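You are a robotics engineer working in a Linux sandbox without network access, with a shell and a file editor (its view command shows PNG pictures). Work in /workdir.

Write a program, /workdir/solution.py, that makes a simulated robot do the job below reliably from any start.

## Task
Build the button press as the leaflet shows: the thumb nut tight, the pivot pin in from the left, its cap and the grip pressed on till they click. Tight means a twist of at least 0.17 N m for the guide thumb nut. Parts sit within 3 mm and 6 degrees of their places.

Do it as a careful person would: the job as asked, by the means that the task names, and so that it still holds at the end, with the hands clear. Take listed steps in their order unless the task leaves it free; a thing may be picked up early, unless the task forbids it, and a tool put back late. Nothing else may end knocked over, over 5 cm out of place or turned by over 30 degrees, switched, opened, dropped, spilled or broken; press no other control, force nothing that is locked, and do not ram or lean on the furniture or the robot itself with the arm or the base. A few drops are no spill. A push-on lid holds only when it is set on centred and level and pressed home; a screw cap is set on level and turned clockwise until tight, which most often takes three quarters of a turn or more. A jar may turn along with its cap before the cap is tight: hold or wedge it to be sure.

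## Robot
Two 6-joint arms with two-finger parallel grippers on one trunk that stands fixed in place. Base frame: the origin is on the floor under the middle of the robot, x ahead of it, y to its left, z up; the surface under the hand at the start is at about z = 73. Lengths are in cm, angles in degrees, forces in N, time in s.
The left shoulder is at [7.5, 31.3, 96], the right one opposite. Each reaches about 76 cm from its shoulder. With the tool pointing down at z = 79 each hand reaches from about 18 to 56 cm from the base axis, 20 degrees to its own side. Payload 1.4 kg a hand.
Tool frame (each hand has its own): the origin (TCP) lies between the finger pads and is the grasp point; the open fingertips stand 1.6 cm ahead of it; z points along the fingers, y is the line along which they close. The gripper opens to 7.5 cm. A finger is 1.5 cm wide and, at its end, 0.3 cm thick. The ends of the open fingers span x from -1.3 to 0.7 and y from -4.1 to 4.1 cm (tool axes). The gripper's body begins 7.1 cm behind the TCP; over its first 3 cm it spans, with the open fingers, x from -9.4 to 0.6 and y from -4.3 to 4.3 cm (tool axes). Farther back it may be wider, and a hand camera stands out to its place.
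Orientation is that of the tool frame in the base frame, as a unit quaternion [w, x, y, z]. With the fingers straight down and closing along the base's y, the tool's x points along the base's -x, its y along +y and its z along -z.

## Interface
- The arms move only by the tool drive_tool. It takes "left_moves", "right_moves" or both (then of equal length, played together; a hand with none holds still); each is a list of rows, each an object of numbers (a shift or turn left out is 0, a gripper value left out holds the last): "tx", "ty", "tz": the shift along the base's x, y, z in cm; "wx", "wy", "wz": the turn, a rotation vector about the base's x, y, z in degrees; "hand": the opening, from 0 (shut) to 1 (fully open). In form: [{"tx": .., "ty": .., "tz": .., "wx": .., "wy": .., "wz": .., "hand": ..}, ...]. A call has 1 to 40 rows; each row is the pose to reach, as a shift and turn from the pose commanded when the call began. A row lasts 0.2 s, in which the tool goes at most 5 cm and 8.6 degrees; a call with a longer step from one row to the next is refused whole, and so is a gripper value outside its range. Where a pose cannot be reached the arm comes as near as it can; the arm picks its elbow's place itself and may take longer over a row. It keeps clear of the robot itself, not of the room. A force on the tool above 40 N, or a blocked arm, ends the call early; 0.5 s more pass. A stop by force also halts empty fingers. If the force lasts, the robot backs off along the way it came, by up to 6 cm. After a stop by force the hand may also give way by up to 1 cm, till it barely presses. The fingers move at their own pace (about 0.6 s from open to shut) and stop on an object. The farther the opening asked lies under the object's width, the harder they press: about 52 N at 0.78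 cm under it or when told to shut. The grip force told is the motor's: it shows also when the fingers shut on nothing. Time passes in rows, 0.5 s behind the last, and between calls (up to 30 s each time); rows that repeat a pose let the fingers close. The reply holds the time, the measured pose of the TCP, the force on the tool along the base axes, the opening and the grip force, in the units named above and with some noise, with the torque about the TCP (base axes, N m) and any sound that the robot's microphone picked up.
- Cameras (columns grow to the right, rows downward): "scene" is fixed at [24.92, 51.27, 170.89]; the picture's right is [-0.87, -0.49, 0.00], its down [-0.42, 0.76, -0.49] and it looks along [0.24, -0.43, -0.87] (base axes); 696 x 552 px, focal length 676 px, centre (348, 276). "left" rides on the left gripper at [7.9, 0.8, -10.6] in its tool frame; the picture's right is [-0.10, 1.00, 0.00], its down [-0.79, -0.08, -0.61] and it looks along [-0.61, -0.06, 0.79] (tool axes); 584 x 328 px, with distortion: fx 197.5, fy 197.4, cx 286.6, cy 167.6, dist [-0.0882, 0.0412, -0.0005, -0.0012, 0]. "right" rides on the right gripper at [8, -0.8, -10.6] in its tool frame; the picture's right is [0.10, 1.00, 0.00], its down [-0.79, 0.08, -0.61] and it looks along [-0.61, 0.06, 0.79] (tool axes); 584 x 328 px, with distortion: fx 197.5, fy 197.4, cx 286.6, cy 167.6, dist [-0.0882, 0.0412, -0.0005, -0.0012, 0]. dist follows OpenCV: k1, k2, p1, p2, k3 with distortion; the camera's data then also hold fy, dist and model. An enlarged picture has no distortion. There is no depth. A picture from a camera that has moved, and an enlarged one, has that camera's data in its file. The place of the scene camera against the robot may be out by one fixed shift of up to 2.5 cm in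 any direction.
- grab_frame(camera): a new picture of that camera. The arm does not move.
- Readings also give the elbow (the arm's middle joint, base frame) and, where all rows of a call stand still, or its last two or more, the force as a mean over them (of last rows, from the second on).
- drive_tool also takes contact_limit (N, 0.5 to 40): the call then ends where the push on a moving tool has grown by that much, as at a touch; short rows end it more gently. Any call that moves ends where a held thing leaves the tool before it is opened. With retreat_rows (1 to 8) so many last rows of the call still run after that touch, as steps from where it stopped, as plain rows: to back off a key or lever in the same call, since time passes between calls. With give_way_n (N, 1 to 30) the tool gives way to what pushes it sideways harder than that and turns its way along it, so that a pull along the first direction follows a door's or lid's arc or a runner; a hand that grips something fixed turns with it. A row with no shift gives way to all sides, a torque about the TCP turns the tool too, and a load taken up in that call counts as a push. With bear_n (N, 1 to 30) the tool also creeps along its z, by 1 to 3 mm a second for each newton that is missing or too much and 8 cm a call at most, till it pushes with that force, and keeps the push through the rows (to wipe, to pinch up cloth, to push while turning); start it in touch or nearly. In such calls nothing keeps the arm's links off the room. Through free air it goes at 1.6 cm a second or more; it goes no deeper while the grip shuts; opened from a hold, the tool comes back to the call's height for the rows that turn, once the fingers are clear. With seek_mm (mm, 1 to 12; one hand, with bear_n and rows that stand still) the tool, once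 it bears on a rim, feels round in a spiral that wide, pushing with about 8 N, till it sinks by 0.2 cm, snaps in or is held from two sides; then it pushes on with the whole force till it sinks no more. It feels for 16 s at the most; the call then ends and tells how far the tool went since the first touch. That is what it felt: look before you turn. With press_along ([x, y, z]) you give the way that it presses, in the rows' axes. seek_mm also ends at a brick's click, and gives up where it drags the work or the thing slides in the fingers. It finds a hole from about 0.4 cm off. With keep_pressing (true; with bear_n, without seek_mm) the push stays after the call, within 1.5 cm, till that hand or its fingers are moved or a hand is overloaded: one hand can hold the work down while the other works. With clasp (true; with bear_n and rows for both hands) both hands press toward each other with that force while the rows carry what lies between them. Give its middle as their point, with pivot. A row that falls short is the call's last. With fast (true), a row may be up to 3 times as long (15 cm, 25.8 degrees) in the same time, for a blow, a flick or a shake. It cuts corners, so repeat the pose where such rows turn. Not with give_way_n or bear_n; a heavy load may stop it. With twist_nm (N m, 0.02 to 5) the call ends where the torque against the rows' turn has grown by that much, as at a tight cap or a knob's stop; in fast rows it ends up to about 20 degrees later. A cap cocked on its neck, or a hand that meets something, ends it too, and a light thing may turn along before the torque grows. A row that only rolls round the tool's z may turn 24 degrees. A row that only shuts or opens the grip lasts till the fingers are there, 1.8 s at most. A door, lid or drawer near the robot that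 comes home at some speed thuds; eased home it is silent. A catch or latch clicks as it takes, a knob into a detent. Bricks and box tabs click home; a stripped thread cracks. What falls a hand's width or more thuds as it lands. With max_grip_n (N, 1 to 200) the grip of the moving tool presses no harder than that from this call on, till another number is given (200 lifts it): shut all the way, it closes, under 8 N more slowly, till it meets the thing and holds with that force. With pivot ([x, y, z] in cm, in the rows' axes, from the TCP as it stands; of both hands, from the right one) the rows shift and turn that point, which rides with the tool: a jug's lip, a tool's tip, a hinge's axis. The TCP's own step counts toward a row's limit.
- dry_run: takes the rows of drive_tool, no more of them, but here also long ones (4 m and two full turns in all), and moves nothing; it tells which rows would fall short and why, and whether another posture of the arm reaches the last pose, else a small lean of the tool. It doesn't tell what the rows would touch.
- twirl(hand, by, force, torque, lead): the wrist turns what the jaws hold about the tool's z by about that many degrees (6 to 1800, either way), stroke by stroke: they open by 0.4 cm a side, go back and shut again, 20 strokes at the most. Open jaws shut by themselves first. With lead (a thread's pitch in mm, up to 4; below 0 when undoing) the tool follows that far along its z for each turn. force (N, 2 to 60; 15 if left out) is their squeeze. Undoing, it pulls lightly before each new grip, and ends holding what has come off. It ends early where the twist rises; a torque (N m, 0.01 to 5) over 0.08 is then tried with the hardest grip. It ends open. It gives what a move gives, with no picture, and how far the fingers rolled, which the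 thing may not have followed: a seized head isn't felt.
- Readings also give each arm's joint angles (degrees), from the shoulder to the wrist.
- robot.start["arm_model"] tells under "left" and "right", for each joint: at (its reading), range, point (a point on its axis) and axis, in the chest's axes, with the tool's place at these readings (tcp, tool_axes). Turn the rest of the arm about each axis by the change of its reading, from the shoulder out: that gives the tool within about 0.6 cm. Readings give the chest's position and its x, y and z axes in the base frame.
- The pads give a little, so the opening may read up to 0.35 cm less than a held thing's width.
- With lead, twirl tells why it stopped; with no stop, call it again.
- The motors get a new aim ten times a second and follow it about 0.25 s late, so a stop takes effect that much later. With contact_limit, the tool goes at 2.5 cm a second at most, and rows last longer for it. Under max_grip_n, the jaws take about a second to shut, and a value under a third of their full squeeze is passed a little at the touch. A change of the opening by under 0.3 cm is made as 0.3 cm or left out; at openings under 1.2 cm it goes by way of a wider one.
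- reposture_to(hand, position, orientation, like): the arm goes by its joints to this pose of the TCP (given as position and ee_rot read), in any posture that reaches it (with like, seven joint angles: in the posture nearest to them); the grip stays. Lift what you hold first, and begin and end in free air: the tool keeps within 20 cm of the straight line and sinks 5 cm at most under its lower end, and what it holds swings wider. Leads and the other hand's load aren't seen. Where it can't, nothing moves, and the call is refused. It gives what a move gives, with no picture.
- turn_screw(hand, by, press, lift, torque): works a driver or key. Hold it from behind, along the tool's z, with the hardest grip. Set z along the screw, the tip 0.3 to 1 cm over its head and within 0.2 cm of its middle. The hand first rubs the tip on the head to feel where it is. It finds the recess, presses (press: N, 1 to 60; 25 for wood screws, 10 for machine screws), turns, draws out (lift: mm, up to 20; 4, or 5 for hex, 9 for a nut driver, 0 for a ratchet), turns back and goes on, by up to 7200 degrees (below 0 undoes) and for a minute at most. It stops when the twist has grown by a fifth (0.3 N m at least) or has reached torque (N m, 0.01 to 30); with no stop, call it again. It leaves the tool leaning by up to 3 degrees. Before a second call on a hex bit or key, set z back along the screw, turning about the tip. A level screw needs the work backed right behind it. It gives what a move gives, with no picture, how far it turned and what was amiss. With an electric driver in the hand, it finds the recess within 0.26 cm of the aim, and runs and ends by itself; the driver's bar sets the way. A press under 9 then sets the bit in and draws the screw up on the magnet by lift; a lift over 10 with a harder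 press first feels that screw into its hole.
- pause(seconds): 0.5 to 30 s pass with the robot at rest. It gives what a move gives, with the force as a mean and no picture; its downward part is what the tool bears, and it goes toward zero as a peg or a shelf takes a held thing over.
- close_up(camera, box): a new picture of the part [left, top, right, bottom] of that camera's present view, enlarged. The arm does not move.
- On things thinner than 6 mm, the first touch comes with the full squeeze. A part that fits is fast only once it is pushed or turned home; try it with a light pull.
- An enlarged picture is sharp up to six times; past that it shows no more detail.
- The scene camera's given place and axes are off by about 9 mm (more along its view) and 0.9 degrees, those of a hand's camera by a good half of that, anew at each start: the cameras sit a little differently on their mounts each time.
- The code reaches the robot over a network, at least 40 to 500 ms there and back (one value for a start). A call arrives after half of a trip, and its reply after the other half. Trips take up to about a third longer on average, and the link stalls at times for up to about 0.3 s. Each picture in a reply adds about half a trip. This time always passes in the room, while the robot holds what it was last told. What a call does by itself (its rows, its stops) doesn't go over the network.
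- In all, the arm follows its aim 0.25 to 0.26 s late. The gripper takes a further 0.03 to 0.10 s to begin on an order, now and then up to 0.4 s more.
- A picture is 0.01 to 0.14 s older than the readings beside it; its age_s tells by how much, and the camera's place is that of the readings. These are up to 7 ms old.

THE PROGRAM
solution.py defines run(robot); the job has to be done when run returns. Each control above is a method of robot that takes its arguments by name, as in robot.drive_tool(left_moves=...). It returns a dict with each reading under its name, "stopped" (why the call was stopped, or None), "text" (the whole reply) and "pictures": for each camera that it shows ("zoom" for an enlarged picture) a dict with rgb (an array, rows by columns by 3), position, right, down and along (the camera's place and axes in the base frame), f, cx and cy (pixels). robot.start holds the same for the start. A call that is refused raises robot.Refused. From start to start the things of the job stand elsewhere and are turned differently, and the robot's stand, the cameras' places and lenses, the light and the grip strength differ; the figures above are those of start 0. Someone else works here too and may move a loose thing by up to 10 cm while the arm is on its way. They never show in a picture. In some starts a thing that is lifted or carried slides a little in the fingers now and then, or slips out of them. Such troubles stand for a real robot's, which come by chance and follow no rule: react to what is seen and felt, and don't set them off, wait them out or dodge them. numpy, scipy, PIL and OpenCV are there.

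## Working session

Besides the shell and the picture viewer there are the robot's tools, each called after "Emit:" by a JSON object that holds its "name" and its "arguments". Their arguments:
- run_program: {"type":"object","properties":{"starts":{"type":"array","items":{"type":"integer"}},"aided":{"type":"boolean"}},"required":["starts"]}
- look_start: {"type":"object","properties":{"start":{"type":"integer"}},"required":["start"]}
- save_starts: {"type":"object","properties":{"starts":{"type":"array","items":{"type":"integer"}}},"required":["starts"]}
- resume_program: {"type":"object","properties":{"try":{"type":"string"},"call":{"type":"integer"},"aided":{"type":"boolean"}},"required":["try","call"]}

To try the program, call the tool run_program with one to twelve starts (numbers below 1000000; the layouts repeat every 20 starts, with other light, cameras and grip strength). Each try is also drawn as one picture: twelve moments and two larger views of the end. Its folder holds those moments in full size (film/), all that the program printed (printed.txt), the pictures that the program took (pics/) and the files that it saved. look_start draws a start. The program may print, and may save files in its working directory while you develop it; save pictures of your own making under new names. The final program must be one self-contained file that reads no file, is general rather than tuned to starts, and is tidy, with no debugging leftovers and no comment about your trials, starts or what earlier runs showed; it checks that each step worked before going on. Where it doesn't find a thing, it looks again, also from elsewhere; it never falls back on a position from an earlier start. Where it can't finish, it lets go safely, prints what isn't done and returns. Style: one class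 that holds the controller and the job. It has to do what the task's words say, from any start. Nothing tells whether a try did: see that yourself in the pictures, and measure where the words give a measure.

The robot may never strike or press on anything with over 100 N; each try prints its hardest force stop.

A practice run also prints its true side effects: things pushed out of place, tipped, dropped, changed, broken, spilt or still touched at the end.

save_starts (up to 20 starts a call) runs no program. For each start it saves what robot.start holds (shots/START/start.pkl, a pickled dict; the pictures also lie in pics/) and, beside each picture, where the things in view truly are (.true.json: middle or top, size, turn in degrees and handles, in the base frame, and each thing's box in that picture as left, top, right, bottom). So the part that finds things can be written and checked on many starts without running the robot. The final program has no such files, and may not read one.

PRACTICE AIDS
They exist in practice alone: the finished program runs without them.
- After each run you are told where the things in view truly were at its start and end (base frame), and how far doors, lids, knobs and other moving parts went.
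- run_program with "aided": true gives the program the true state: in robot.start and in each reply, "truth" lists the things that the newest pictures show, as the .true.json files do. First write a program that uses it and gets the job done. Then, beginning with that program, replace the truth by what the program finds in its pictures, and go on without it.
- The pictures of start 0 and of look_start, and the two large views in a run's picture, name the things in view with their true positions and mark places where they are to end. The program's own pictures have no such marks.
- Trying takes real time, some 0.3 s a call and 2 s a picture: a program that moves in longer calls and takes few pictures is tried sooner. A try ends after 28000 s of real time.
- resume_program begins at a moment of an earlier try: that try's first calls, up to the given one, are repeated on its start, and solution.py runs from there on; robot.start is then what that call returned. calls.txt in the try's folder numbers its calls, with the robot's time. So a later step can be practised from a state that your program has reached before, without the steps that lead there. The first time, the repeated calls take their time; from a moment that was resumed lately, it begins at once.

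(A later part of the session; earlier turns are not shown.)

```bash
cd /workdir; cat src/d_core.py | head -340
```

```text
# ---------------------------------------------------------------- the controller and the job

# What the pictures teach, in blocks of six numbers: each arm's joint offsets, backlash, passing play,
# camera mount and the place of its load, then the places of the scene camera, the frame and the part in focus.
BLOCKS = {name: slice(6 * i, 6 * i + 6) for i, name in enumerate(
    [f'{hand} {kind}' for hand in SIDE for kind in ('joints', 'backlash', 'play', 'mount', 'load')] + ['scene', 'frame', 'focus'])}
PLAY = .13
ARM_DOUBT = [1, 1, 1, 2.5, 2.5, 3] + [.1] * 6 + [PLAY] * 6 + [.4, .4, .4, .5, .5, .5] + [0] * 6
FIRST_DOUBT = np.array(ARM_DOUBT * 2 + [1.5, 1.5, 2, 1, 1, 1] + [5, 5, .2, .1, .1, 10] + [0] * 6)
LOOSE = trust_of(1.5, 1.5, 1.5, 4, 4, 4)
FOLDED = np.array([55., -53, 133, 20, 0, 0])  # the left arm, out of the way
USUAL_LAG = np.array([[-.45, -.9, -.5, -.6, -.55, -.3], [.45, .7, .6, .5, .55, .3]])  # degrees, turning down and up


class PressBuilder:
    def __init__(self, robot):
        self.robot = robot
        self.state, self.spread = 0 * FIRST_DOUBT, np.diag(FIRST_DOUBT ** 2)
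        self.read, self.gap, self.grip, self.heard = {}, {}, {}, ''
        self.flank = {hand: np.zeros(6) for hand in SIDE}
        self.note(robot.start)
        self.aim = {hand: forward(hand, q) for hand, q in self.read.items()}
        self.lag = {hand: USUAL_LAG.copy() for hand in SIDE}
        self.lens = robot.start['pictures']
        self.mounts = {hand: inverse(self.aim[hand]) @ self.told_camera(self.lens[hand]) for hand in SIDE}
        self.white = {name: np.median(lens['rgb'], (0, 1)) for name, lens in self.lens.items()}
        self.frame_anchor, self.front = None, 0.
        self.loose, self.last_seen = {}, {}
        self.seated, self.tried, self.fast, self.faint = {}, set(), set(), set()
        self.held, self.focus = {}, None
        self.fixtures, self.unsure, self.refuted = [], [], []
        self.failed = {hand: [] for hand in SIDE}
        self.random = np.random.default_rng(0)

    # ------------------------------------------------------------ readings and estimates

    def note(self, reply):
        """Takes in the readings of a reply."""
        self.heard += ''.join(line for line in reply.get('text', '').splitlines() if line.startswith('heard'))
        for hand in SIDE:
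            if hand + '_position' in reply:
                R = Rotation.from_quat(np.roll(reply[hand + '_ee_rot'], -1)).as_matrix()
                self.note_pose(hand, pose(R, reply[hand + '_position']))
                self.gap[hand], self.grip[hand] = reply[hand + '_finger_gap'], reply[hand + '_gripper_force']
        return reply

    def note_pose(self, hand, T):
        q = joints_for(hand, T)[0]
        kept = np.exp(-np.maximum(np.abs(q - self.read.get(hand, q)) - .08, 0) / 3)
        play = BLOCKS[hand + ' play']
        self.state[play] *= kept
        self.spread[play] *= kept[:, None]
        self.spread[:, play] *= kept
        self.spread[play, play] += np.diag(PLAY ** 2 * (1 - kept ** 2))
        self.read[hand] = q

    @staticmethod
    def told_camera(picture):
        axes = np.array([picture['right'], picture['down'], picture['along']]).T
        return pose(Rotation.from_matrix(axes).as_matrix(), picture['position'])

    def note_flanks(self, hand):
        """Works out on which side of its backlash each joint's torque holds it."""
        q = self.read[hand]
        lead = joints_for(hand, self.aim[hand])[0] - q - self.lag[hand].mean(0)
        torque = STIFFNESS * np.radians(lead + give(hand, q, (-3.8, 0, -10), 7.5 * Z)) + [0, 5, 4, 0, 0, 0]
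        self.flank[hand] = np.tanh(torque / .25)

    def offsets(self, hand):
        return self.state[BLOCKS[hand + ' joints']]

    def joints(self, hand, state=None):
        """The true joint angles."""
        state = self.state if state is None else state
        offsets, backlash, play = (state[..., BLOCKS[f'{hand} {kind}']] for kind in ('joints', 'backlash', 'play'))
        return self.read[hand] + offsets + play - (.2 + backlash) * self.flank[hand]

    def lead(self, hand):
        """By how much each joint's aim leads it."""
        return joints_for(hand, self.aim[hand])[0] + self.offsets(hand) - self.joints(hand)

    def tool(self, hand):
        return forward(hand, self.joints(hand))

    def mount(self, hand, state=None):
        return nudge(self.mounts[hand], (self.state if state is None else state)[..., BLOCKS[hand + ' mount']])

    def camera(self, name, state=None):
        state = self.state if state is None else state
        if name == 'scene':
            return nudge(self.told_camera(self.lens[name]), state[..., BLOCKS[name]])
        return forward(name, self.joints(name, state)) @ self.mount(name, state)

    def frame(self, state=None):
        return nudge(self.frame_anchor, (self.state if state is None else state)[..., BLOCKS['frame']])

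    def level(self):
        """The table's height."""
        return TABLE if self.frame_anchor is None else self.frame()[2, 3]

    def unsettle_frame(self, cm, degrees, guess=None):
        """Allows for the frame having slid or turned on the table."""
        block = BLOCKS['frame']
        if guess is not None:
            slid = between(self.frame(), guess)
            self.frame_anchor = self.frame() @ pose(turn(2, slid[5]), [slid[0], slid[1], 0])
            self.state[block] = 0
        self.spread[block, block] += np.diag([cm, cm, 0, 0, 0, degrees]) ** 2

    def work(self, state=None):
        """The frame's pose, shifted as far as the part in focus is off its seat."""
        state = self.state if state is None else state
        seat = PARTS[self.focus].seat if self.focus else np.eye(4)
        return nudge(self.frame(state) @ seat, state[..., BLOCKS['focus']]) @ inverse(seat)

    def focus_on(self, name):
        """Has the pictures correct the place of that seated part from now on, or of none."""
        self.focus, block = name, BLOCKS['focus']
        self.state[block] = self.spread[block] = self.spread[:, block] = 0
        if name:
            self.state[block] = between(PARTS[name].seat, self.seated[name])
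            self.unsettle_focus(1)

    def focus_kind(self):
        return 'pinned lever' if self.focus == 'lever' and 'pin' in self.fast else self.focus

    def unsettle_focus(self, share):
        if self.focus:
            self.spread[BLOCKS['focus'], BLOCKS['focus']] += np.diag(np.multiply(DRIFT[self.focus_kind()], share) ** 2)

    def learn(self, predict, seen, information, floor):
        """Kalman update from a pose seen by a camera; a pose that is too surprising is refused."""
        noise = np.linalg.inv(information + .01 * LOOSE) + floor
        state, steps = self.state.copy(), .01 * np.r_[np.zeros((1, len(self.state))), np.eye(len(self.state))]
        for _ in range(3):
            errors = between(seen, predict(state + steps))
            J = (errors[1:] - errors[0]).T / .01
            surprise = J @ (state - self.state) - errors[0]
            weight = np.linalg.inv(J @ self.spread @ J.T + noise)
            gain = self.spread @ J.T @ weight
            state = self.state + gain @ surprise
        if surprise @ weight @ surprise > 45:
            return False
        rest = np.eye(len(state)) - gain @ J
        self.state, self.spread = state, rest @ self.spread @ rest.T + gain @ noise @ gain.T
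        return True

    def learn_part(self, view, match, place, name):
        """Kalman update from the match of a small part; place tells its pose for a state."""
        measured = inverse(view['camera']) @ match.pose
        sight = inverse(measured)[:3, 3]
        floor = np.diag(np.r_[VAGUE.get(name, [.02] * 3), .3, .3, .3]) ** 2
        floor[:3, :3] += np.outer(sight, sight) * .013 ** 2
        floor[3:, 3:] += np.eye(3) - np.outer(unit(sight), unit(sight))
        return self.learn(lambda state: inverse(self.camera(view['name'], state)) @ place(state), measured, match.information, floor)

    def load(self, hand, state=None):
        """The pose of the part in a hand."""
        state = self.state if state is None else state
        return nudge(self.camera(hand, state) @ self.held[hand][1], state[..., BLOCKS[hand + ' load']])

    def in_hand(self, hand):
        """The held part's pose in tool axes."""
        return inverse(self.tool(hand)) @ self.load(hand)

    def slip(self, hand, cm, degrees):
        """Covariance of a slip of the held part between the fingers."""
        pinch, lever = np.array(PARTS[self.held[hand][0]].hold) + .7 * Z, np.eye(6)
        lever[:3, 3:] = np.radians(np.cross(pinch, np.eye(3))).T
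        J = lever @ np.kron(np.eye(2), self.in_hand(hand)[:3, :3].T) * [cm, .25 * cm, cm, .35 * degrees, degrees, .35 * degrees]
        return J @ J.T

    def unsettle_load(self, hand, cm, degrees):
        block = BLOCKS[hand + ' load']
        self.spread[block, block] += self.slip(hand, cm, degrees)

    def note_load(self, hand, name, T):
        """Starts the estimate of a part that the fingers have closed on at T."""
        block, P = BLOCKS[hand + ' load'], inverse(self.tool(hand)) @ T
        self.held[hand] = name, inverse(self.mount(hand)) @ shift(-apply(P, PARTS[name].hold + .55 * Z) * Y) @ P
        self.state[block] = self.spread[block] = self.spread[:, block] = 0
        self.unsettle_load(hand, .2, 1.5)

    def place_of(self, name):
        """Where a part is now."""
        for hand, (held, _) in self.held.items():
            if held == name:
                return self.load(hand)
        return self.frame() @ self.seated[name] if name in self.seated else self.loose[name]

    # ------------------------------------------------------------ pictures

    def look(self, name, point=None, radius=0.):
        """A view of that camera, enlarged so that it shows about radius cm around the point."""
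        lens = self.lens[name]
        size = np.array(lens['rgb'].shape[1::-1])
        middle = half = size / 2
        if point is not None:
            seen = apply(inverse(self.camera(name)), point)
            seen[2] = max(seen[2], 3.)
            ray = seen[:2] / seen[2]
            k1, k2 = lens.get('dist', (0, 0))[:2]
            squared = min(ray @ ray, 2.)
            half = size / 2 * np.clip(2 * lens['f'] * radius / seen[2] / size[1], 1 / 6, 1)
            middle = [lens['cx'], lens['cy']] + lens['f'] * ray * (1 + k1 * squared + k2 * squared ** 2)
            middle = np.clip(middle, half, size - half)
        box = [int(round(edge)) for edge in np.r_[middle - half, middle + half]]
        picture = self.note(self.robot.close_up(camera=name, box=box))['pictures']['zoom']
        if name in SIDE:
            self.note_pose(name, self.told_camera(picture) @ inverse(self.mounts[name]))
        view = dict(make_view(picture, self.camera(name)), name=name)
        if point is None:
            table = WORK_AREA[in_view(view, WORK_AREA)]
            if len(table) > 100:
                self.white[name] = np.median(view['rgb'][tuple(project(view, table).astype(int).T[::-1])], 0)
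        return dict(view, white=self.white[name])

    def cover(self, camera, without=()):
        """What may hide things from a camera."""
        hands = [] if 'arms' in without else SIDE
        shapes = [moved(self.tool(hand), finger_shape(self.gap[hand])) for hand in hands]
        shapes += [shadow_of(self.arm_boxes(hand, shy=0)[1:]) for hand in hands if hand != camera]
        known = [*self.seated, *self.loose, *(name for name, _ in self.held.values())]
        shapes += [moved(self.place_of(name), PARTS[name].shape) for name in known if name not in without]
        if 'frame' not in without and self.frame_anchor is not None:
            shapes.append(moved(self.frame(), FRAME_SHAPE))
        return join(*shapes)

    def covered(self, view, *without):
        return dict(view, camera=self.camera(view['name']), cover=self.cover(view['name'], without))

    def see_frame(self, view, reach=0., guess=None):
        """Corrects the estimates from the frame's edges in a view; reach is how far off they, or a guess, may be.

        Only a wide view, searched 2 cm or more, is believed when it says that the frame has moved."""
        name, T, view = view['name'], self.frame() if guess is None else guess, self.covered(view, 'frame')
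        matches = [fit(FRAME_SHAPE, T, view, LOOSE, (7, 4, 2, 1)),
                   search(FRAME_SHAPE, [T], view, 1.2, trust_of(.5, .5, .5, .7, .7, .7), (0, 3, 14), cell=3, tries=2)]
        if reach or max(match.score for match in matches) < .4:
            eye = view['camera']
            rolled = [eye @ pose(turn(2, a), 2.3 * step * Z) @ inverse(eye) @ T
                      for a in (0, -2.5, 2.5, -5, 5) for step in np.arange(-(reach // 2), reach // 2 + 1)]
            matches.append(search(FRAME_SHAPE, rolled, view, max(reach, 1.2), LOOSE, (0, 3, 14), cell=3, tries=5))
        match = max(matches, key=lambda match: match.score - .006 * np.linalg.norm(between(T, match.pose)[3:]))
        if match.score < .36 or match.count < 60:
            return False
        measured = inverse(view['camera']) @ match.pose
        for _ in range(2):
            if self.learn(lambda state: inverse(self.camera(name, state)) @ self.frame(state), measured,
                          match.information, np.diag([.01, .01, .01, .03, .03, .03]) ** 2):
                return True
            if match.score < .45 or reach < 2:
                break
            self.unsettle_frame(.7, 3)
        return False

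    def look_at_frame(self, hand, point, radius, reach=0.):
        """Sees the frame around a point with a hand's camera, in a wider view if need be."""
        return self.see_frame(self.look(hand, point, radius), reach) or self.see_frame(self.look(hand, point, 20), 2.)

    def see_focus(self, camera, point, radius, reach=.5):
        """Corrects the place of the part in focus; tells whether it is there, or None if the camera can't see its place."""
        name = self.focus
        part, view = PARTS[name], self.covered(self.look(camera, point, radius), name)
        guesses = self.work() @ part.seat @ pose(turn(2, [0, -1.5, 1.5, -3, 3] if name == 'lever' else [0]))
        if len(outline(part.shape, guesses[0], view)) < 40:
            return None
        match = search(part.shape, guesses, view, reach, trust_of(*DRIFT[name]), part.hold, tries=4 + len(guesses))
        seen = match.score > .36 and match.count > 25 and self.learn_part(
            view, match, lambda state: self.work(state) @ part.seat, self.focus_kind())
        self.seated[name] = nudge(part.seat, self.state[BLOCKS['focus']])
        return seen

    def see_fingers(self, hand):
        """Corrects the hand camera's mount from a view of the fingers."""
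        view = self.look(hand, apply(self.tool(hand), (0, 0, -.5)), 3.6)
        guesses = [shift(view['camera'][:3, 2] * depth) @ self.tool(hand) for depth in (0, -.6, .6)]
        match = search(finger_edges(self.gap[hand]), guesses, view, 1.2, trust_of(.5, .5, .5, .6, .6, .6), (0, 0, 0), cell=4)
        return match.score > .6 and self.learn(lambda state: inverse(self.mount(hand, state)), inverse(view['camera']) @ match.pose,
                                                match.information, np.diag([.03, .02, .03, .15, .15, .15]) ** 2)

    # ------------------------------------------------------------ free room

    def arm_boxes(self, hand, q=None, shy=1.):
        """Boxes around an arm; shy adds the room that the robot itself keeps around its links."""
        q = self.joints(hand) if q is None else q
        side, wide = SIDE[hand], self.gap[hand] / 2
        boxes = [box_of((-2.5, .7), (-wide - .8, wide + .8), (-1.4, 1.6)), box_of((-6, .7), (-wide - 2, wide + 2), (-4, -1.4)),
                 box_of((-9.4, .7), (-max(4.3, wide + 3.3), max(4.3, wide + 3.3)), (-10.1, -4)), post(3.4, (-21, -10), -4.4),
                 box_of((7.3, 10.1), (.8 * side - 1.4, .8 * side + 1.4), (-13.1, -10.3)), box_of((-1, 8), (-1, 1), (-13, -11.8))]
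        knots = arm_balls(hand, q)[[0, 5, 6, 11, 12, 13]]
        knots[5] += .6 * shy * (knots[5] - knots[4])
        radii = np.array([4.5, 6, 5.3, 3.6, 3.6]) + shy * np.array([1.5, 1.5, 1.5, .9, .9])
        return boxes_at(forward(hand, q), boxes) + [bar(*link) for link in zip(knots, knots[1:], radii)]

    def obstacles(self, hand, without=()):
        """Boxes around all that this hand must not touch."""
        boxes = [box_of((0, 120), (-120, 120), (50, self.level())), *TRUNK, *self.fixtures]
        if 'frame' not in without and self.frame_anchor is not None:
            boxes += boxes_at(self.frame(), FRAME_BOXES)
        if 'arm' not in without:
            boxes += self.arm_boxes(OTHER[hand])
        for name in [*self.seated, *self.loose]:
            if name not in without:
                boxes += boxes_at(self.place_of(name), PARTS[name].boxes)
        return boxes

    def unknown(self):
        """The room that things not yet found may take."""
        return [box_of((0, 120), (-120, 120), (50, self.level() + TALLEST))] if self.missing() else []

    def load_balls(self, hand):
        """Balls along the part that a hand holds."""
        if hand not in self.held:
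            return np.zeros((0, 5))
        rows = []
        for box in boxes_at(self.in_hand(hand), PARTS[self.held[hand][0]].boxes):
            radius = box.half.min()
            spans = [np.linspace(radius - half, half - radius, 1 + int(2 * half / max(radius, 1)) * (half > radius)) for half in box.half]
            rows += [(*p, radius, .3) for p in apply(box.pose, np.stack(np.meshgrid(*spans), -1).reshape(-1, 3))]
        return np.array(rows)

    def room(self, hand, q, gap, boxes, loaded=False):
        """Spare room at joint angles: as a share of what is ample for close work, and in cm."""
        balls = hand_balls(hand, gap)
        camera = len(balls) - 1
        if loaded:
            balls = np.r_[balls, self.load_balls(hand)]
        links, points = arm_balls(hand, q), apply(forward(hand, q), balls[:, :3])
        spare = distance(np.concatenate([points, links[..., 3:, :]], -2), boxes) - np.r_[balls[:, 3], [LINK_RADIUS] * 11]
        share = (spare / np.r_[balls[:, 4], [1.5] * 11]).min(-1)
        to_forearm = np.linalg.norm(links[..., 6:12, :] - points[..., camera, None, :], axis=-1).min(-1) - 6
        upper = links[..., 5:6, :] - links[..., :1, :]
        points = points - links[..., :1, :]
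        points -= upper * np.clip((points * upper).sum(-1, keepdims=True) / UPPER_ARM ** 2, 0, 1)
        to_upper_arm = (np.linalg.norm(points, axis=-1) - balls[:, 3]).min(-1) - LINK_RADIUS
        return np.min([share, to_forearm, to_upper_arm / 1.5], 0), np.min([spare.min(-1), 7 * to_forearm, to_upper_arm], 0)

    def spare_angle(self, hand, q):
        q = q - self.offsets(hand)
```

```bash
cd /workdir; cat src/d_core.py | sed -n 341,660p
```

```text
        return np.minimum(np.minimum(q - LOWEST, HIGHEST - q).min(-1), (q[..., 2] - ELBOW_BEND - 18) / 2)

    def reach(self, hand, T):
        """Joint angles for true tool poses, and the degrees that are spare."""
        q, spare = joints_for(hand, T)
        return q, np.where(spare < -10, spare, self.spare_angle(hand, q))

    def way_out(self, hand, q, gap, boxes):
        """A short straight way from close work to free air."""
        T = forward(hand, q)
        share, cm = self.room(hand, q, gap, boxes, True)
        if cm > 2:
            return q[None]
        back = -T[:3, 2]
        flat = unit(back * [1, 1, 0])
        ways = unit([back, Z, back + Z, flat + .3 * Z, flat, back + .6 * T[:3, 0], back - .6 * T[:3, 0], -X + .3 * Z, -X + Z])
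        qs, spare = self.reach(hand, shift(ways[:, None] * np.arange(15)[:, None]) @ T)
        shares, cms = self.room(hand, qs, gap, boxes, True)
        good = np.minimum.accumulate(np.minimum(spare - min(1, spare[0, 0]), shares - min(.1, share - .2)), 1) >= 0
        worth = np.where(good, np.minimum(cms, 2.2) + np.minimum.accumulate(np.minimum(shares, 1), 1) - .03 * np.arange(15), -99)
        way, steps = np.unravel_index(worth.argmax(), worth.shape)
        return qs[way, :steps + 1]

    def route(self, hand, start, goal, gap, boxes):
        """Corners of a way through free air between two postures, found by trees that grow from both ends."""
        ends = np.array([start, goal])
        worlds = [(world, self.room(hand, ends, gap, world, True)[1]) for world in (boxes, self.unknown()) if world]
        margin, ceiling = 3., forward(hand, ends)[:, 2, 3].max() + 3

        def inland(qs):
            """How far a load is from where it could fall off the table, or far."""
            x, y, z = forward(hand, qs)[:, :3, 3].T
            return np.c_[x - TABLE_FRONT - 3, 50 - np.abs(y), ceiling - z] * (hand in self.held)

        def advance(a, b):
            """The farthest posture on the straight way from a to b up to which there is room."""
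            qs = np.linspace(a, b, 3 + int(np.abs((b - a) * SWEEP).sum() / 3.5))
            for first in range(1, len(qs), 12):
                part = qs[first:first + 12]
                gain = margin ** 2 / 120 * np.abs(part[:, None] - ends).max(2) - .25
                free = np.all([self.room(hand, part, gap, world, True)[1] > np.minimum(margin, (at_ends + gain).min(1))
                               for world, at_ends in worlds], 0) & (inland(part) > np.minimum(inland(ends).min(0), 0) - 1).all(1)
                if not free.all():
                    return qs[max(first + free.argmin() - 2, 0)]
            return b

        def straightened(way):
            for last in range(len(way) - 1, 0, -1):
                if last == 1 or advance(way[0], way[last]) is way[last]:
                    return way[:1] + straightened(way[last:])
            return way

        if advance(start, goal) is goal:
            return [start, goal]
        trees = [[start]], [[goal]]
        for attempt in range(700):
            margin, width, ceiling = max(3 - attempt / 200, 1.2), min(12 + attempt / 4, 45), ceiling + .06
            via = start + self.random.random() * (goal - start) + width * (self.random.normal(size=6) - [0, .5, 0, 0, 0, 0])
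            via, ways = np.clip(via, np.maximum(LOWEST + 5, [-100, -90, 36, -90, -90, -120]), np.minimum(HIGHEST - 5, [100] + [180] * 5)), []
            for tree in trees[::(-1) ** attempt]:
                way = min(tree, key=lambda way: np.sum(((way[-1] - via) * SWEEP) ** 2))
                reached = advance(way[-1], via)
                if reached is not via and np.abs(reached - way[-1]).max() < 2:
                    break
                tree.append(way + [reached])
                ways.append(tree[-1])
                via = reached
            if len(ways) == 2 and ways[0][-1] is ways[1][-1]:
                out, back = ways[::(-1) ** attempt]
                way = straightened(out + back[-2::-1])
                way = [q for a, b in zip(way, way[1:]) for q in np.linspace(a, b, 4)[:3]] + [goal]
                return straightened(straightened(way[::-1])[::-1])
        raise Trouble(f'no free way for the {hand} hand')

    # ------------------------------------------------------------ motion

    def drive(self, aims, gaps=None, **options):
        """Plays aims (for each hand, poses as the motors read them) and gaps as rows; tells whether all were played."""
        count = len(next(iter(aims.values())))
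        paths, sources = {hand: [] for hand in aims}, []
        for i in range(count):
            steps = {hand: (paths[hand][-1] if i else self.aim[hand], aims[hand][i]) for hand in aims}
            sizes = np.array([np.linalg.norm(between(*step).reshape(2, 3), axis=1) for step in steps.values()])
            sources += [i] * (1 + int((sizes / [4.8, 8.3]).max()))
            for hand, step in steps.items():
                paths[hand] += list(blend(*step, sources.count(i)))
        for first in range(0, len(sources), 40):
            moves, chunk = {}, slice(first, first + 40)
            for hand, path in paths.items():
                rows, origin = np.array(path[chunk]), self.aim[hand]
                values = np.c_[rows[:, :3, 3] - origin[:3, 3], rotvec(rows[:, :3, :3] @ origin[:3, :3].T)]
                if gaps and hand in gaps:
                    values = np.c_[values, np.clip(np.broadcast_to(gaps[hand], count)[sources[chunk]] / FULL_GAP, 0, 1)]
                moves[hand + '_moves'] = [dict(zip(('tx', 'ty', 'tz', 'wx', 'wy', 'wz', 'hand'), row)) for row in values.tolist()]
            try:
                reply = self.note(self.robot.drive_tool(**moves, **options))
            except self.robot.Refused as refusal:
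                raise Trouble(f'a move was refused: {refusal}') from refusal
            short = reply['stopped'] or 'out of reach' in reply['text']
            for hand, path in paths.items():
                self.aim[hand] = path[chunk][-1]
                if short:
                    self.aim_here(hand, reply)
                self.note_flanks(hand)
            if 'on something' in str(short):
                raise Trouble('an arm has met something')
            if short:
                return False
        return True

    def aim_here(self, hand, reply):
        """Makes the pose that a reply tells of the commanded one, which is not known after a stop."""
        self.aim[hand] = forward(hand, self.read[hand])
        try:
            self.note(self.robot.reposture_to(hand=hand, position=reply[hand + '_position'], orientation=reply[hand + '_ee_rot'],
                                              like=reply[hand + '_joint angles']))
        except self.robot.Refused:
            self.aim[hand] = forward(hand, self.read[hand] + self.lag[hand].mean(0))

    def burden(self, hand, q):
        """By how much the joints' aims must lead to bear the held part."""
        if hand not in self.held:
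            return np.zeros(6)
        name = self.held[hand][0]
        return give(hand, q, apply(self.in_hand(hand), balance_of(name)), WEIGHT[name] * Z)

    def aims_for(self, hand, qs):
        """Joint aims that lead the joints through qs by as much as their friction and their load hold them back."""
        at = self.joints(hand) - self.offsets(hand)
        aim = at + self.lag[hand].mean(0)
        aims, ways = [], np.zeros(6)
        for q in qs - self.offsets(hand):
            going = np.abs(q - at) > .06
            ways = np.where(going, np.sign(q - at), ways)
            at = np.where(going, q, at)
            aim = np.where(going, at + np.where(ways > 0, self.lag[hand][1], self.lag[hand][0]), aim)
            aims.append(np.clip(aim + self.burden(hand, at), LOWEST, HIGHEST))
        return np.array(aims), ways

    def follow(self, hand, qs, gap=None, free=True, **options):
        """Goes through joint angles, a row each; in free air it learns how far the joints lag."""
        before = self.joints(hand)
        aims, ways = self.aims_for(hand, qs)
        done = self.drive({hand: forward(hand, aims)}, None if gap is None else {hand: gap}, **options)
        if done and free:
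            lag, lead = self.lag[hand], self.lead(hand) - self.burden(hand, self.joints(hand))
            for j in np.flatnonzero(ways):
                edge = int(ways[j] > 0)
                stuck = abs(self.joints(hand)[j] - before[j]) < .12 and len(qs) < 3
                change = np.clip(lead[j] - lag[edge, j], -.6, .6)
                lag[:, j] += change * np.where(np.arange(2) == edge, .5, 0 if stuck else .2)
                lag[1 - edge, j] = lag[edge, j] - ways[j] * np.clip(lag[1, j] - lag[0, j], .3, 3)
            np.clip(lag, -2.5, 2.5, lag)
        return done

    def paced(self, hand, corners, speed, boxes=()):
        """Rows along a way through joint angles, starting and ending gently, and slower near the boxes."""
        dense = np.vstack([np.linspace(a, b, 30) for a, b in zip(corners, corners[1:])])
        T = forward(hand, dense)
        steps = between(T[:-1], T[1:]).reshape(-1, 2, 3)
        speed = speed * np.clip(self.room(hand, dense[1:], self.gap[hand], boxes, True)[1] / 5, .45, 1)
        length = np.r_[0, np.cumsum((np.linalg.norm(steps, axis=2) / [4.4, 7.6]).max(1) / speed + 1e-9)]
        count = int(np.ceil(length[-1] + 1.2))
        pace = np.minimum(np.minimum(np.arange(count) + 1, count - np.arange(count)) * .4, 1)
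        marks = np.cumsum(pace) / pace.sum() * length[-1]
        return np.array([np.interp(marks, length, column) for column in dense.T]).T

    def travel(self, hand, goal, gap=None, without=()):
        """Goes to a posture around all obstacles, and sets the fingers' gap on the way."""
        boxes = self.obstacles(hand, without)
        self.lag[hand] = np.clip(self.lag[hand], USUAL_LAG - .5, USUAL_LAG + .5)
        for _ in range(3):
            out = self.way_out(hand, self.joints(hand), self.gap[hand], boxes)
            into = self.way_out(hand, goal, self.gap[hand] if gap is None else gap, boxes)[::-1]
            corners = self.route(hand, out[-1], into[0], max(self.gap[hand], gap or 0), boxes)
            first = self.paced(hand, out, .4) if len(out) > 1 else out[:0]
            rest = self.paced(hand, corners, .45 if hand in self.held else 1., boxes)
            rest = np.r_[rest, self.paced(hand, into, .3)] if len(into) > 1 else rest
            if gap is None or not len(first):
                done = self.follow(hand, np.r_[first, rest], gap)
            else:
                done = self.follow(hand, first) and self.follow(hand, rest, gap)
            if done:
                return
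            self.check_load(hand)
        raise Trouble(f'the {hand} hand was stopped on its way')

    def check_load(self, hand):
        if hand in self.held:
            name = self.held[hand][0]
            if self.gap[hand] < max(width_of(name, inverse(self.in_hand(hand))) - .7, .2):
                self.forget(name)
                raise Lost(f'the {name} slipped out of the {hand} hand')

    def slide(self, hand, T, step=.8, gap=None, free=True, **options):
        """Moves the tool straight to a pose."""
        here = self.tool(hand)
        size = np.linalg.norm(between(here, T).reshape(2, 3), axis=1) / [step, 4 * step]
        return self.follow(hand, joints_for(hand, blend(here, T, 1 + int(size.max())))[0], gap, free, **options)

    def correct(self, hand, T, point, axis, within):
        """One small step that takes a point of the tool to where the pose T has it; False if it is there already.

        Joints stick below a fifth of a degree, so only those with more to do are moved."""
        weight = np.diag([1 / within] * 3 + [1 / .9] * 3)
        if axis is not None:
            weight[:3, :3] -= .6 * np.outer(axis, axis) / within
        q, here = self.joints(hand), self.tool(hand)
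        error = weight @ np.r_[apply(T, point) - apply(here, point), rotvec(T[:3, :3] @ here[:3, :3].T)]
        J, choices = weight @ jacobian(hand, q, point), []
        for pattern in range(1, 64):
            used = (pattern >> np.arange(6)) & 1 > 0
            step = np.zeros(6)
            step[used] = np.linalg.lstsq(J[:, used], error, rcond=1e-3)[0]
            if np.abs(step[used]).min() > .17:
                choices.append((np.sum((error - J @ step) ** 2) + .13 ** 2 * np.sum(J[:, used] ** 2), step))
        if not choices or np.linalg.norm(error.reshape(2, 3), axis=1).max() < 1:
            return False
        self.follow(hand, q[None] + min(choices, key=lambda choice: choice[0])[1])
        return True

    def settle(self, hand, T, point=(0, 0, 0), axis=None, within=.06, tries=4):
        """Corrects the tool till a point of it is where the pose T has it; along axis it may be further off."""
        for _ in range(tries):
            if not self.correct(hand, T, point, axis, within):
                break

    def push(self, hand, T, point, forces, torque=(0, 0, 0), **options):
        """Aims at the tool poses T while a point of the tool pushes with the forces, a row each."""
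        return self.drive({hand: self.pushing(hand, T, point, forces, torque)}, **options)

    def pushing(self, hand, T, point, forces, torque=(0, 0, 0)):
        qs = np.broadcast_to(joints_for(hand, T)[0], (len(forces), 6))
        leads = [give(hand, q, point, *load) for q, *load in zip(qs, forces, np.broadcast_to(torque, (len(qs), 3)))]
        return forward(hand, np.clip(self.aims_for(hand, qs)[0] + leads, LOWEST, HIGHEST))

    def trace(self, hand, T, P, keys):
        """Moves the pose P, which rides with the tool, by keys of: rows, shift and turn from T, and force, in the axes of T."""
        keys = np.array([np.r_[0, between(T, self.tool(hand) @ P), 0, 0, 0], *keys], float)
        marks = np.cumsum(keys[:, 0])
        rows = np.array([np.interp(np.arange(1, marks[-1] + 1), marks, column) for column in keys.T[1:]]).T
        self.push(hand, nudge(T, rows[:, :6]) @ inverse(P), P[:3, 3], rows[:, 6:] @ T[:3, :3].T)

    def set_gap(self, hand, gap, **options):
        self.drive({hand: self.aim[hand][None]}, {hand: gap}, **options)

    def gripping(self, hand):
        return self.gap[hand] > .5 and self.grip[hand] > 5

    def park(self, hand):
        """Folds an arm away to its side, and the other one first if that is in its way."""
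        other, folded = OTHER[hand], {arm: FOLDED * [side, 1, 1, 1, 1, 1] for arm, side in SIDE.items()}
        blocked = self.room(hand, folded[hand], self.gap[hand], self.arm_boxes(other))[1] < 2 and not self.gripping(other)
        for arm in [other] * int(blocked) + [hand]:
            if np.abs(self.joints(arm) - folded[arm]).max() > 8:
                self.travel(arm, folded[arm])

    def park_both(self):
        """Folds both arms away, as far as they get."""
        for hand in [*SIDE] * 2:
            with suppress(Trouble):
                self.park(hand)

    # ------------------------------------------------------------ viewpoints

    def viewpoints(self, hand, point, distances, count=400, without=()):
        """Postures in free air from which the hand's camera looks at a point."""
        draw = self.random.uniform
        R = tool_axes(heading(point - arm_base(hand)) + draw(-70, 70, count), draw(-5, 75, count), draw(-90, 90, count))
        eye = (pose(R) @ self.mount(hand))[:, :3]
        sight = unit(eye[..., 2] - .25 * eye[..., 1])
        q, spare = self.reach(hand, pose(R, point - sight * draw(*distances, (count, 1)) - eye[..., 3]))
        q = q[spare > 5]
        return q[self.room(hand, q, self.gap[hand], self.obstacles(hand, without) + self.unknown(), True)[1] > 3]

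    def calibrate(self, hand, count=5):
        """Learns an arm's errors from views of its fingers and of the frame."""
        centre = apply(self.frame(), (0, 4, 13))
        choices = self.viewpoints(hand, centre, (23, 32), 900)
        choices = choices[forward(hand, choices)[:, 2, 3] > TABLE + 19]
        taken, good, mounted = [], 0, False
        while good < count:
            if len(taken) > good + 3 or not len(choices):
                raise Trouble(f'the {hand} camera does not see the frame')
            near = np.abs(choices - self.joints(hand)).max(1)
            novel = np.min([np.linalg.norm((choices - q) * [2, 1, 1, 1, 1.3, .8], axis=1) for q in taken], 0) if taken else 0
            taken.append(choices[np.argmax(novel - .5 * near)])
            self.travel(hand, taken[-1], 5.)
            mounted = mounted or self.see_fingers(hand)
            good += self.see_frame(self.look(hand, centre, 13), 5. if good < 2 else 0.)

    def watch(self, hand, goal, point, marks, anew):
        """Puts the free hand where its camera sees a point and some marks near it across this hand's line of sight.

        It keeps clear of this arm, also when that has gone on to the goal posture."""
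        helper, arm = OTHER[hand], self.arm_boxes(hand) + self.arm_boxes(hand, goal)
        solids, line = self.cover(helper, [self.held[hand][0], self.focus])['solids'], point - self.camera(hand)[:3, 3]
        last = point - self.camera(helper)[:3, 3]

        def worth(q):
            eye = (forward(helper, q) @ self.mount(helper))[:3, 3]
            seen = 1 - hidden(marks, eye, solids).mean() - .5 * (anew and angle(point - eye, last) < 25)
            return 3 * seen + np.sin(np.radians(angle(point - eye, line))) - np.linalg.norm(point - eye) / 30

        here = apply(inverse(self.camera(helper)), point)
        if (np.abs(here[:2] / here[2] + [0, .3]).max() < .4 and here[2] > 0 and worth(self.joints(helper)) > 2.9
                and self.room(helper, self.joints(helper), self.gap[helper], arm)[1] > 3):
            return
        choices = self.viewpoints(helper, point, (16, 27), 700)
        choices = choices[self.room(helper, choices, self.gap[helper], arm, True)[1] > 3.5][:60]
        for q in sorted(choices, key=lambda q: np.abs(q - self.joints(helper)).max() / 300 - worth(q))[:1]:
            self.travel(helper, q, 6.)
```

```bash
cd /workdir; sed -n 1,330p src/f_parts.py
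```

```text
    # ------------------------------------------------------------ planning grasps

    def costs(self, hand, name, T, grasps, seating, slack=0., skew=0):
        """For each grasp: the cost of taking the part at T or of leaving it there; infinite where it can't be done."""
        part, width = PARTS[name], width_of(name, grasps.reshape(-1, 4, 4)[0])
        if seating:
            rises = [T @ shift(0, 0, RELEASE.get(name, 0.)), T @ shift(0, 0, part.depth + .5)]
        else:
            rises = shift(np.outer([0, LIFT.get(name, 1.5)], Z)) @ askew(name, T, skew)
        tools = np.array([rises[0] @ grasps, rises[1] @ grasps, rises[0] @ grasps @ shift(0, 0, -2 if seating else -4)])
        q, spare = self.reach(hand, tools)
        spare = spare.min(0) + 3 * slack
        cost = np.where(spare > (3 if seating else 5), 2 * np.clip(1 - spare / 16, 0, 1) ** 2 + np.abs(q[0, ..., 4]) / 300, np.inf)
        if not seating and not slack:
            roll = np.abs(tools[0, ..., 2, 1])
            cost += np.where(roll < .17, 20 * np.maximum(roll - .09, 0), np.inf)
        boxes, wide = self.obstacles(hand, [name, 'arm']), width + 1 if seating else opening(width, skew)
        for stage, gap in enumerate((wide, width, wide)):
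            left = np.isfinite(cost)
            if left.any():
                share = self.room(hand, q[stage][left], gap, boxes)[0]
                cost[left] += np.where(share > -slack, 1.5 * (1 - np.minimum(share, 1)) ** 2, np.inf)
        left = np.isfinite(cost)
        mark = apply(rises[1], .3 * Z) if seating else apply(T, middle_of(name))
        eyes = (tools[1 if seating else 2][left] @ self.mount(hand))[:, :3, 3]
        crossing = SIDE[hand] * (T[1, 3] - apply(tools[0][left], -WRIST_TO_TOOL)[:, 1])
        cost[left] += hidden(eyes, mark, moved(self.frame(), FRAME_SHAPE)['solids']) + seating * np.clip(crossing / 20, 0, 1)
        return cost + self.dislike(hand, tools[0])

    def dislike(self, hand, tools):
        """How much tool poses are like those in which this hand has failed at the present step."""
        return sum(np.clip(3 * (tools[..., :3, :3] * T[:3, :3]).sum((-1, -2)) - 7.5, 0, 1)
                   * (np.linalg.norm(tools[..., :3, 3] - T[:3, 3], axis=-1) < 8) for T in self.failed[hand])

    def options(self, hand, name, T, grasps, seating=False, skew=0):
        """The least cost of each kind of these grasps at T, and the grasp that has it."""
        cost = self.costs(hand, name, T, grasps, seating, skew=skew)
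        best = np.arange(len(grasps)), cost.argmin(1)
        return cost[best], grasps[best]

    @staticmethod
    def liking(name):
        """What each kind of grasp costs by itself; the grip must not hide the rod from the hand's own camera."""
        tilts = np.repeat(TILTS, len(GRASPS[name]) // len(TILTS))
        if name == 'grip':
            return np.clip((48 - np.abs(tilts - 37)) / 5, 0, 6)
        return np.abs(tilts - TILT.get(name, 25)) / 60

    def seating_costs(self, hand, name):
        return self.options(hand, name, self.frame() @ PARTS[name].seat, GRASPS[name], True)[0] + self.liking(name)

    def spots(self, name, rests, keep_off=()):
        """Free places on the table where a part may be set down in these ways, as its poses, and the room around them."""
        grid = np.array([(x, y, self.level()) for x in range(33, 62, 3) for y in range(-58, 41, 3)], float)
        boxes = self.obstacles('left', [name, 'arm'])[1:] + list(keep_off)
        rests = [pose(turn(2, heading(self.frame()[:3, 0]) + a)) @ rest for rest in rests
                 for a in ([0] if is_round(name, rest) else REST_TURNS.get(name, range(0, 360, 45)))]
        places = np.array([shift(grid) @ rest for rest in rests]).reshape(-1, 4, 4)
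        points = apply(places, corners_of(PARTS[name].boxes))
        free = np.minimum(distance(points, boxes).min(1), 1 + points[..., 0].min(1) - TABLE_FRONT)
        return places[free > 3.5], free[free > 3.5]

    def plan(self, name, detour=DETOUR, keep_off=None):
        """The first leg of the best way to a part's seat; with keep_off, only to a handy place outside those boxes."""
        hands = SEATED_BY.get(name, SIDE)
        seats = {hand: self.seating_costs(hand, name) if keep_off is None else self.liking(name) for hand in hands}
        if not np.isfinite(list(seats.values())).any():
            raise Trouble(f'no hand gets to the place of the {name}')
        takes = [(hand, GRASPS[name], 0, *self.options(hand, name, self.loose[name], GRASPS[name])) for hand in SIDE]
        legs = [Leg((cost + seats[hand]).min(), hand, grasps[(cost + seats[hand]).argmin()], 0, None)
                for hand, _, _, cost, grasps in takes if hand in hands and keep_off is None]
        best = min(legs, key=lambda leg: leg.cost, default=NO_LEG)
        ways = SAFE_RESTS[name][:1 if PARTS[name].spins else None]
        for rests in (ways[:1], ways):
            best = self.best_leg(name, best, detour, takes, seats, self.spots(name, rests, keep_off or ()), 10)
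            if np.isfinite(best.cost):
                return best
        axes = GRASPS[name][:, 0, :3, 2]
        seats = {hand: np.minimum(seat, 3 + (seat + angle(axes[:, None], axes) / 25).min(1)) for hand, seat in seats.items()}
        best = self.best_leg(name, best, 0, self.makeshifts(name), seats, self.spots(name, ways, keep_off or ()), None)
        if np.isfinite(best.cost):
            return best
        self.shove(name)
        raise Trouble(f'there was no way to take the {name}')

    def makeshifts(self, name):
        """The best ways to take a loose part when it may also be held crosswise, or turn between the fingers."""
        takes = []
        for hand, table, skew in product(SIDE, [GRASPS[name], *makeshift_tables(name)], range(-45, 46, 15)):
            width = width_of(name, table[0, 0])
            if abs(skew) < 55 - 7 * width:
                cost, grasps = self.options(hand, name, self.loose[name], table, skew=skew)
                takes.append((hand, table, skew, cost + abs(skew) * (1 + width) / 40, grasps))
        return sorted((take for take in takes if np.isfinite(take[3]).any()), key=lambda take: take[3].min())[:4]

    def best_leg(self, name, best, detour, takes, seats, spots, count):
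        """The best leg so far, or a better one to one of the spots, from which the part can be taken on to its seat.

        A take is a hand, a table of grasps, a skew and its options; count is how many kinds of grasp are weighed."""
        takes = [take for take in takes if np.isfinite(take[3]).any()]
        ends = [(hand, GRASPS[name], seat) for hand, seat in seats.items() if np.isfinite(seat).any()]
        starts = [(hand, table, cost) for hand, table, _, cost, _ in takes]
        if not starts or not ends:
            return best
        least = detour + sum(min(cost.min() for *_, cost in choices) for choices in (starts, ends))
        if best.cost < least + .7:
            return best
        places, free = (values[::1 + len(values) // 1500 // 2 * 2] for values in spots)
        ranks = sum(np.min([self.reach_hints(places, *choice, count) for choice in choices], 0) for choices in (starts, ends))
        ranks += nearest(places[:, :3, 3], [self.loose[name][:3, 3]]) / 60 - free / 9 + self.random.random(len(free))
        for tried, place in enumerate(places[np.argsort(ranks)][:40]):
            if best.cost < least + .7 + .1 * tried:
                break
            onward = min(self.best_grasp(name, place, *end, count)[0] for end in ends)
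            for hand, table, skew, take, grasps in takes if np.isfinite(onward) else ():
                cost, kind, grasp = self.best_grasp(name, place, hand, table, take, count)
                if detour + cost + onward < best.cost:
                    best = Leg(detour + cost + onward, hand, grasps[kind], skew, place @ grasp @ inverse(grasps[kind]))
        return best

    def best_grasp(self, name, place, hand, table, other_end, count):
        """The best grasp at a place on the table, given what each kind of grasp costs at the leg's other end."""
        kinds = np.argsort(other_end)[:np.isfinite(other_end).sum()][:count]
        cost, grasps = self.options(hand, name, place, table[kinds])
        best = (cost + other_end[kinds]).argmin()
        return cost[best] + other_end[kinds[best]], kinds[best], grasps[best]

    def reach_hints(self, places, hand, table, other_end, count):
        """A quick guess, by reach alone, of the cost of the best grasp at each place."""
        hints = np.full(len(places), 99.)
        for kind in np.argsort(other_end)[:np.isfinite(other_end).sum()][:count]:
            grasps = table[kind, ::2]
            closing, pointing = (places[:, 2, :3] @ grasps[:, :3, axis].T for axis in (1, 2))
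            i, j = np.nonzero((np.abs(closing) < .2) & (pointing < -.62))
            spare = self.reach(hand, places[i] @ grasps[j])[1]
            np.minimum.at(hints, i, other_end[kind] + np.clip(2 - spare / 10, 0, 9) ** 2)
        return hints

    # ------------------------------------------------------------ taking a part

    def see_loose(self, name, T, view, reach, rises=(0,)):
        """A loose part's pose as a view shows it within reach of T, or None."""
        middle, upright, view = middle_of(name), is_round(name, T), self.covered(view, name)
        guesses = [shift(0, 0, rise) @ swung(T, middle, a) for a in ((0,) if upright or reach < 1 else (0, -8, 8)) for rise in rises]
        match = search(PARTS[name].shape, guesses, view, reach, level_trust(T, 1, .01 if upright else 8), middle, True, tries=3 + len(guesses))
        return match.pose if self.worth(name, match, view) > .33 else None

    def see_held(self, hand, camera=None):
        """Corrects the estimates from a view of the held part; tells whether it is seen, or None if it is out of sight."""
        name, camera = self.held[hand][0], camera or hand
        part, T = PARTS[name], self.load(hand)
        ends = apply(T, [(0, 0, 0), np.array(part.hold) + Z])
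        view = self.covered(self.look(camera, ends.mean(0), 1.8 + np.linalg.norm(ends[1] - ends[0]) / 2), name)
        shown = len(outline(part.shape, T, view))
        if shown < 35:
            return None
        pinch, closing, best = apply(T, np.array(part.hold) + .7 * Z), self.tool(hand)[:3, 1], None
        for turns, cm, degrees, enough in (([0], .2, 2.5, .3), ([0, -7, 7, -15, 15, -25, 25], .5, 4, .4)):
            trust = np.linalg.inv(self.slip(hand, cm, degrees) + np.diag([.1, .1, .1, .3, .3, .3]) ** 2)
            guesses = pose(rotation(np.outer(turns, closing)), pinch) @ shift(-pinch) @ T
            match = search(part.shape, guesses, view, 2.5 * cm, trust, part.hold, tries=3 + len(turns))
            doubt = .08 + .005 * np.linalg.norm(between(T, match.pose)[3:])
            if match.count > .6 * shown and match.score > max(enough, best.score + doubt if best else 0):
                best = match
            if match.score > .42:
                break
        for _ in range(2 if best else 0):
            if self.learn_part(view, best, lambda state: self.load(hand, state), name):
                return True
            if best.score < .42 or camera != hand and shown < .55 * len(outline(part.shape, T, dict(view, cover=NOTHING))):
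                break
            self.unsettle_load(hand, .5, 10)
        return False

    def clear_of(self, hand, q):
        """Parks the other arm if it is near that posture of this one."""
        if self.room(hand, q, FULL_GAP, self.arm_boxes(OTHER[hand]))[1] < 6:
            self.park(OTHER[hand])

    def take(self, hand, name, grasp, skew=0):
        """Takes a loose part; returns False if it is not where it was thought to be."""
        place, width = self.loose[name], width_of(name, grasp)
        gap = opening(width, skew)
        q = self.reach(hand, askew(name, place, skew) @ grasp @ shift(0, 0, -4))[0]
        self.clear_of(hand, q)
        self.travel(hand, q, gap)
        for back, reach, rises in ((1.8, 2., (0, -.5, .5)), (0, .6, (0,))):
            view = self.look(hand, apply(place, middle_of(name)), 1.5 + back / 2 + size_of(name) / 2)
            seen = self.see_loose(name, place, view, reach, rises)
            if seen is None and back and self.shows(view, name):
                self.doubt(name)
                return False
            place = place if seen is None else seen
            self.loose[name] = levelled(self.loose[name], place)
            T = askew(name, place, skew) @ grasp
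            if self.reach(hand, T)[1] < -3:
                return False
            self.slide(hand, T @ shift(0, 0, -back), 1.)
            self.settle(hand, T @ shift(0, 0, -back), (0, 0, 1), within=.25 if back else .12, tries=3)
        self.set_gap(hand, 0, max_grip_n=SQUEEZE.get(name, 200))
        if not -.45 < self.gap[hand] - width < .25 + abs(skew) / 15:
            self.set_gap(hand, gap)
            self.slide(hand, self.tool(hand) @ shift(0, 0, -3), .8)
            self.forget(name)
            return False
        del self.loose[name]
        self.note_load(hand, name, askew(name, place, skew * (self.gap[hand] < width + .25)))
        self.slide(hand, shift(0, 0, LIFT.get(name, 1.5) + .5) @ self.tool(hand), .6, free=False)
        self.check_load(hand)
        self.see_held(hand)
        return True

    def fitting(self, hand, T, seating):
        """The pose T, turned about the part's axis so that it suits the present grasp; None if no turn does."""
        name = self.held[hand][0]
        spins = pose(turn(2, np.arange(-180, 180, 5.) if PARTS[name].spins is None else [0]))
        cost = self.costs(hand, name, T, spins @ inverse(self.in_hand(hand)), seating, .7)
        return T @ spins[cost.argmin()] if np.isfinite(cost.min()) else None

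    def carry(self, hand, T):
        """Takes the held part to a pose in free air."""
        q = self.reach(hand, T @ inverse(self.in_hand(hand)))[0]
        self.clear_of(hand, q)
        self.travel(hand, q)
        self.check_load(hand)
        self.unsettle_load(hand, .06, .7)

    def let_go(self, hand):
        """Takes the load off the arm and opens the fingers; returns where the part is left."""
        self.check_load(hand)
        T = self.load(hand)
        del self.held[hand]
        self.follow(hand, self.joints(hand)[None], free=False)
        self.set_gap(hand, self.gap[hand] + 1.35)
        return T

    def set_down(self, hand, place=None, keep_off=()):
        """Sets the held part down at a place on the table, or else at the nearest free one."""
        name = self.held[hand][0]
        places = self.spots(name, SAFE_RESTS[name], keep_off)[0]
        near = self.place_of(name) if place is None else place
        safest = np.abs(places[:, 2, 2] - SAFE_RESTS[name][0][2, 2]) < .1
        places = places[np.argsort(np.linalg.norm(places[:, :3, 3] - near[:3, 3], axis=1) - 25 * safest)][:300]
        fits = (self.fitting(hand, T, False) for T in ([] if place is None else [place]) + list(places))
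        place = next((T for T in fits if T is not None), None)
        if place is None:
            return self.lay_down(hand)
        self.put_on_table(hand, place)

    def put_on_table(self, hand, place):
        name = self.held[hand][0]
        self.carry(hand, shift(0, 0, 1.5) @ place)
        self.see_held(hand)
        tools = shift(np.outer([1.1, .7, .4, .1, -.1, -.3, -.3, -.3], Z)) @ place @ inverse(self.in_hand(hand))
        self.push(hand, tools, (0, 0, 0), np.outer([0, 0, 0, .5, 1, 1.5, 2, 2], -Z))
        self.loose[name] = levelled(place, self.let_go(hand))
        self.faint.discard(name)
        self.slide(hand, self.tool(hand) @ shift(0, 0, -3), .8)

    def leaning_places(self, hand, name, grasp):
        """Where a hand can lean a part on the table so that it settles as nearly as may be the way it was laid out.

        Returns the degrees that will still be missing, and the place."""
        leans = np.array(list(product(range(-60, 61, 15), range(-40, 51, 10))))
        turns = turn(0, leans[:, 0]) @ tool_axes(0, leans[:, 1]) @ grasp[:3, :3].T
        ups = settled(name, turns[:, 2])
        missing = angle(np.abs(ups) if name == 'lever' else ups, SAFE_RESTS[name][0][2, :3])
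        width = width_of(name, grasp)
        points = np.r_[corners_of(PARTS[name].boxes), apply(grasp, hand_balls(hand, width)[:8, :3])]
        for i in np.argsort(missing + angle(turns[:, 2], ups) / 2 + np.linalg.norm(leans, axis=1) / 4)[:25]:
            rest = pose(turns[i], -(points @ turns[i, 2]).min() * Z)
            places, free = self.spots(name, pose(turn(2, [0, 180])) @ rest)
            q, spare = self.reach(hand, places @ grasp)
            worth = np.minimum(spare, 15) + 2 * free - nearest(places[:, :3, 3], [HANDY * [1, SIDE[hand], 1]]) / 2 - 99 * (spare < 4)
            for j in np.argsort(-worth)[:min(20, (spare > 4).sum())]:
                if self.room(hand, q[j], width, self.obstacles(hand, [name, 'arm']))[0] > -1:
                    return missing[i], places[j]
        return np.inf, None

    def lay_down(self, hand):
        """Lets the held part settle on a free place from an attitude in which it will not stay."""
        name = self.held[hand][0]
        place = self.leaning_places(hand, name, inverse(self.in_hand(hand)))[1]
        if place is None:
            raise Trouble(f'there is no place to set the {name} down')
        self.put_on_table(hand, place)
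        self.forget(name)

    def tumble(self, name):
        """Takes a flat part that lies the wrong way up, and leans it over so far that it settles a better way."""
        legs = []
        for hand, _, skew, cost, grasps in self.makeshifts(name):
            kinds = np.flatnonzero(cost < cost.min() + 2)
            for kind in {cost.argmin(), *(kinds[(self.loose[name] @ grasps[kinds])[:, 2, 0].argsort()[[0, -1]]])}:
                missing, place = self.leaning_places(hand, name, grasps[kind])
                legs.append(Leg(cost[kind] + missing / 20, hand, grasps[kind], skew, place))
        best = min(legs, key=lambda leg: leg.cost, default=NO_LEG)
        if not np.isfinite(best.cost):
            self.shove(name)
            raise Trouble(f'there was no way to turn the {name} over')
        if self.take(best.hand, name, best.grasp, best.skew):
            self.lay_down(best.hand)

    def shoving(self, hand, name, way):
        """The worth of pushing a loose part that way where it is held, the hand, and its poses: over the start, at it, at the end."""
        part, T, boxes = PARTS[name], self.loose[name], self.obstacles(hand, [name, 'arm'])
        path = apply(T, part.hold + .7 * Z) + np.arange(0, 13, 1.5)[:, None] * way
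        free = np.minimum(distance(path, boxes[1:]), path[:, 0] - TABLE_FRONT)
        tips = np.r_[path[:1] + 3 * Z, path] - way * (part.width / 2 + 1.2)
        if T[2, 2] < -.9 and part.height > 5:  # it stands on its head, and is tipped over
            tips[:, 2] += part.height - 2
        turns = tool_axes(*np.meshgrid(np.arange(0, 360, 30), [0, 20, 40], [-20, 0, 20])).reshape(-1, 3, 3)
        tools = pose(turns, tips[:, None]) @ shift(-FINGERTIP)
        q, spare = self.reach(hand, tools)
        share = np.minimum(self.room(hand, q, 0, boxes)[0], (spare - 5) / 4)
        share[1] = np.minimum(share[1], self.room(hand, q[1], 0, boxes_at(T, part.boxes))[0])
        share[1:][free < min(free[0], part.width / 2) / 3] = -1
        share = np.minimum.accumulate(np.minimum(share, 1))[1:]
        ease = np.minimum(free, 6) / 2 - np.abs(np.linalg.norm((path - arm_base(hand))[:, :2], axis=1) - 36) / 3
        worth = np.where((share > -.5) & (ease > ease[0] - .3)[:, None], ease[:, None] + 1.5 * share, -np.inf)[2:]
        length, best = np.unravel_index(worth.argmax(), worth.shape)
        return worth.max(), hand, tools[[0, 1, 3 + length], best]

    def shove(self, name):
        """Pushes a part that can't be taken where it lies toward free room, with the fingers shut."""
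        plans = (self.shoving(hand, name, way) for hand in SIDE for way in turn(2, np.arange(0, 360, 15))[..., 0])
        worth, hand, tools = max(plans, key=lambda plan: plan[0])
        T, q, seen = self.loose[name], self.reach(hand, tools[0])[0], None
        if np.isfinite(worth):
            self.clear_of(hand, q)
```

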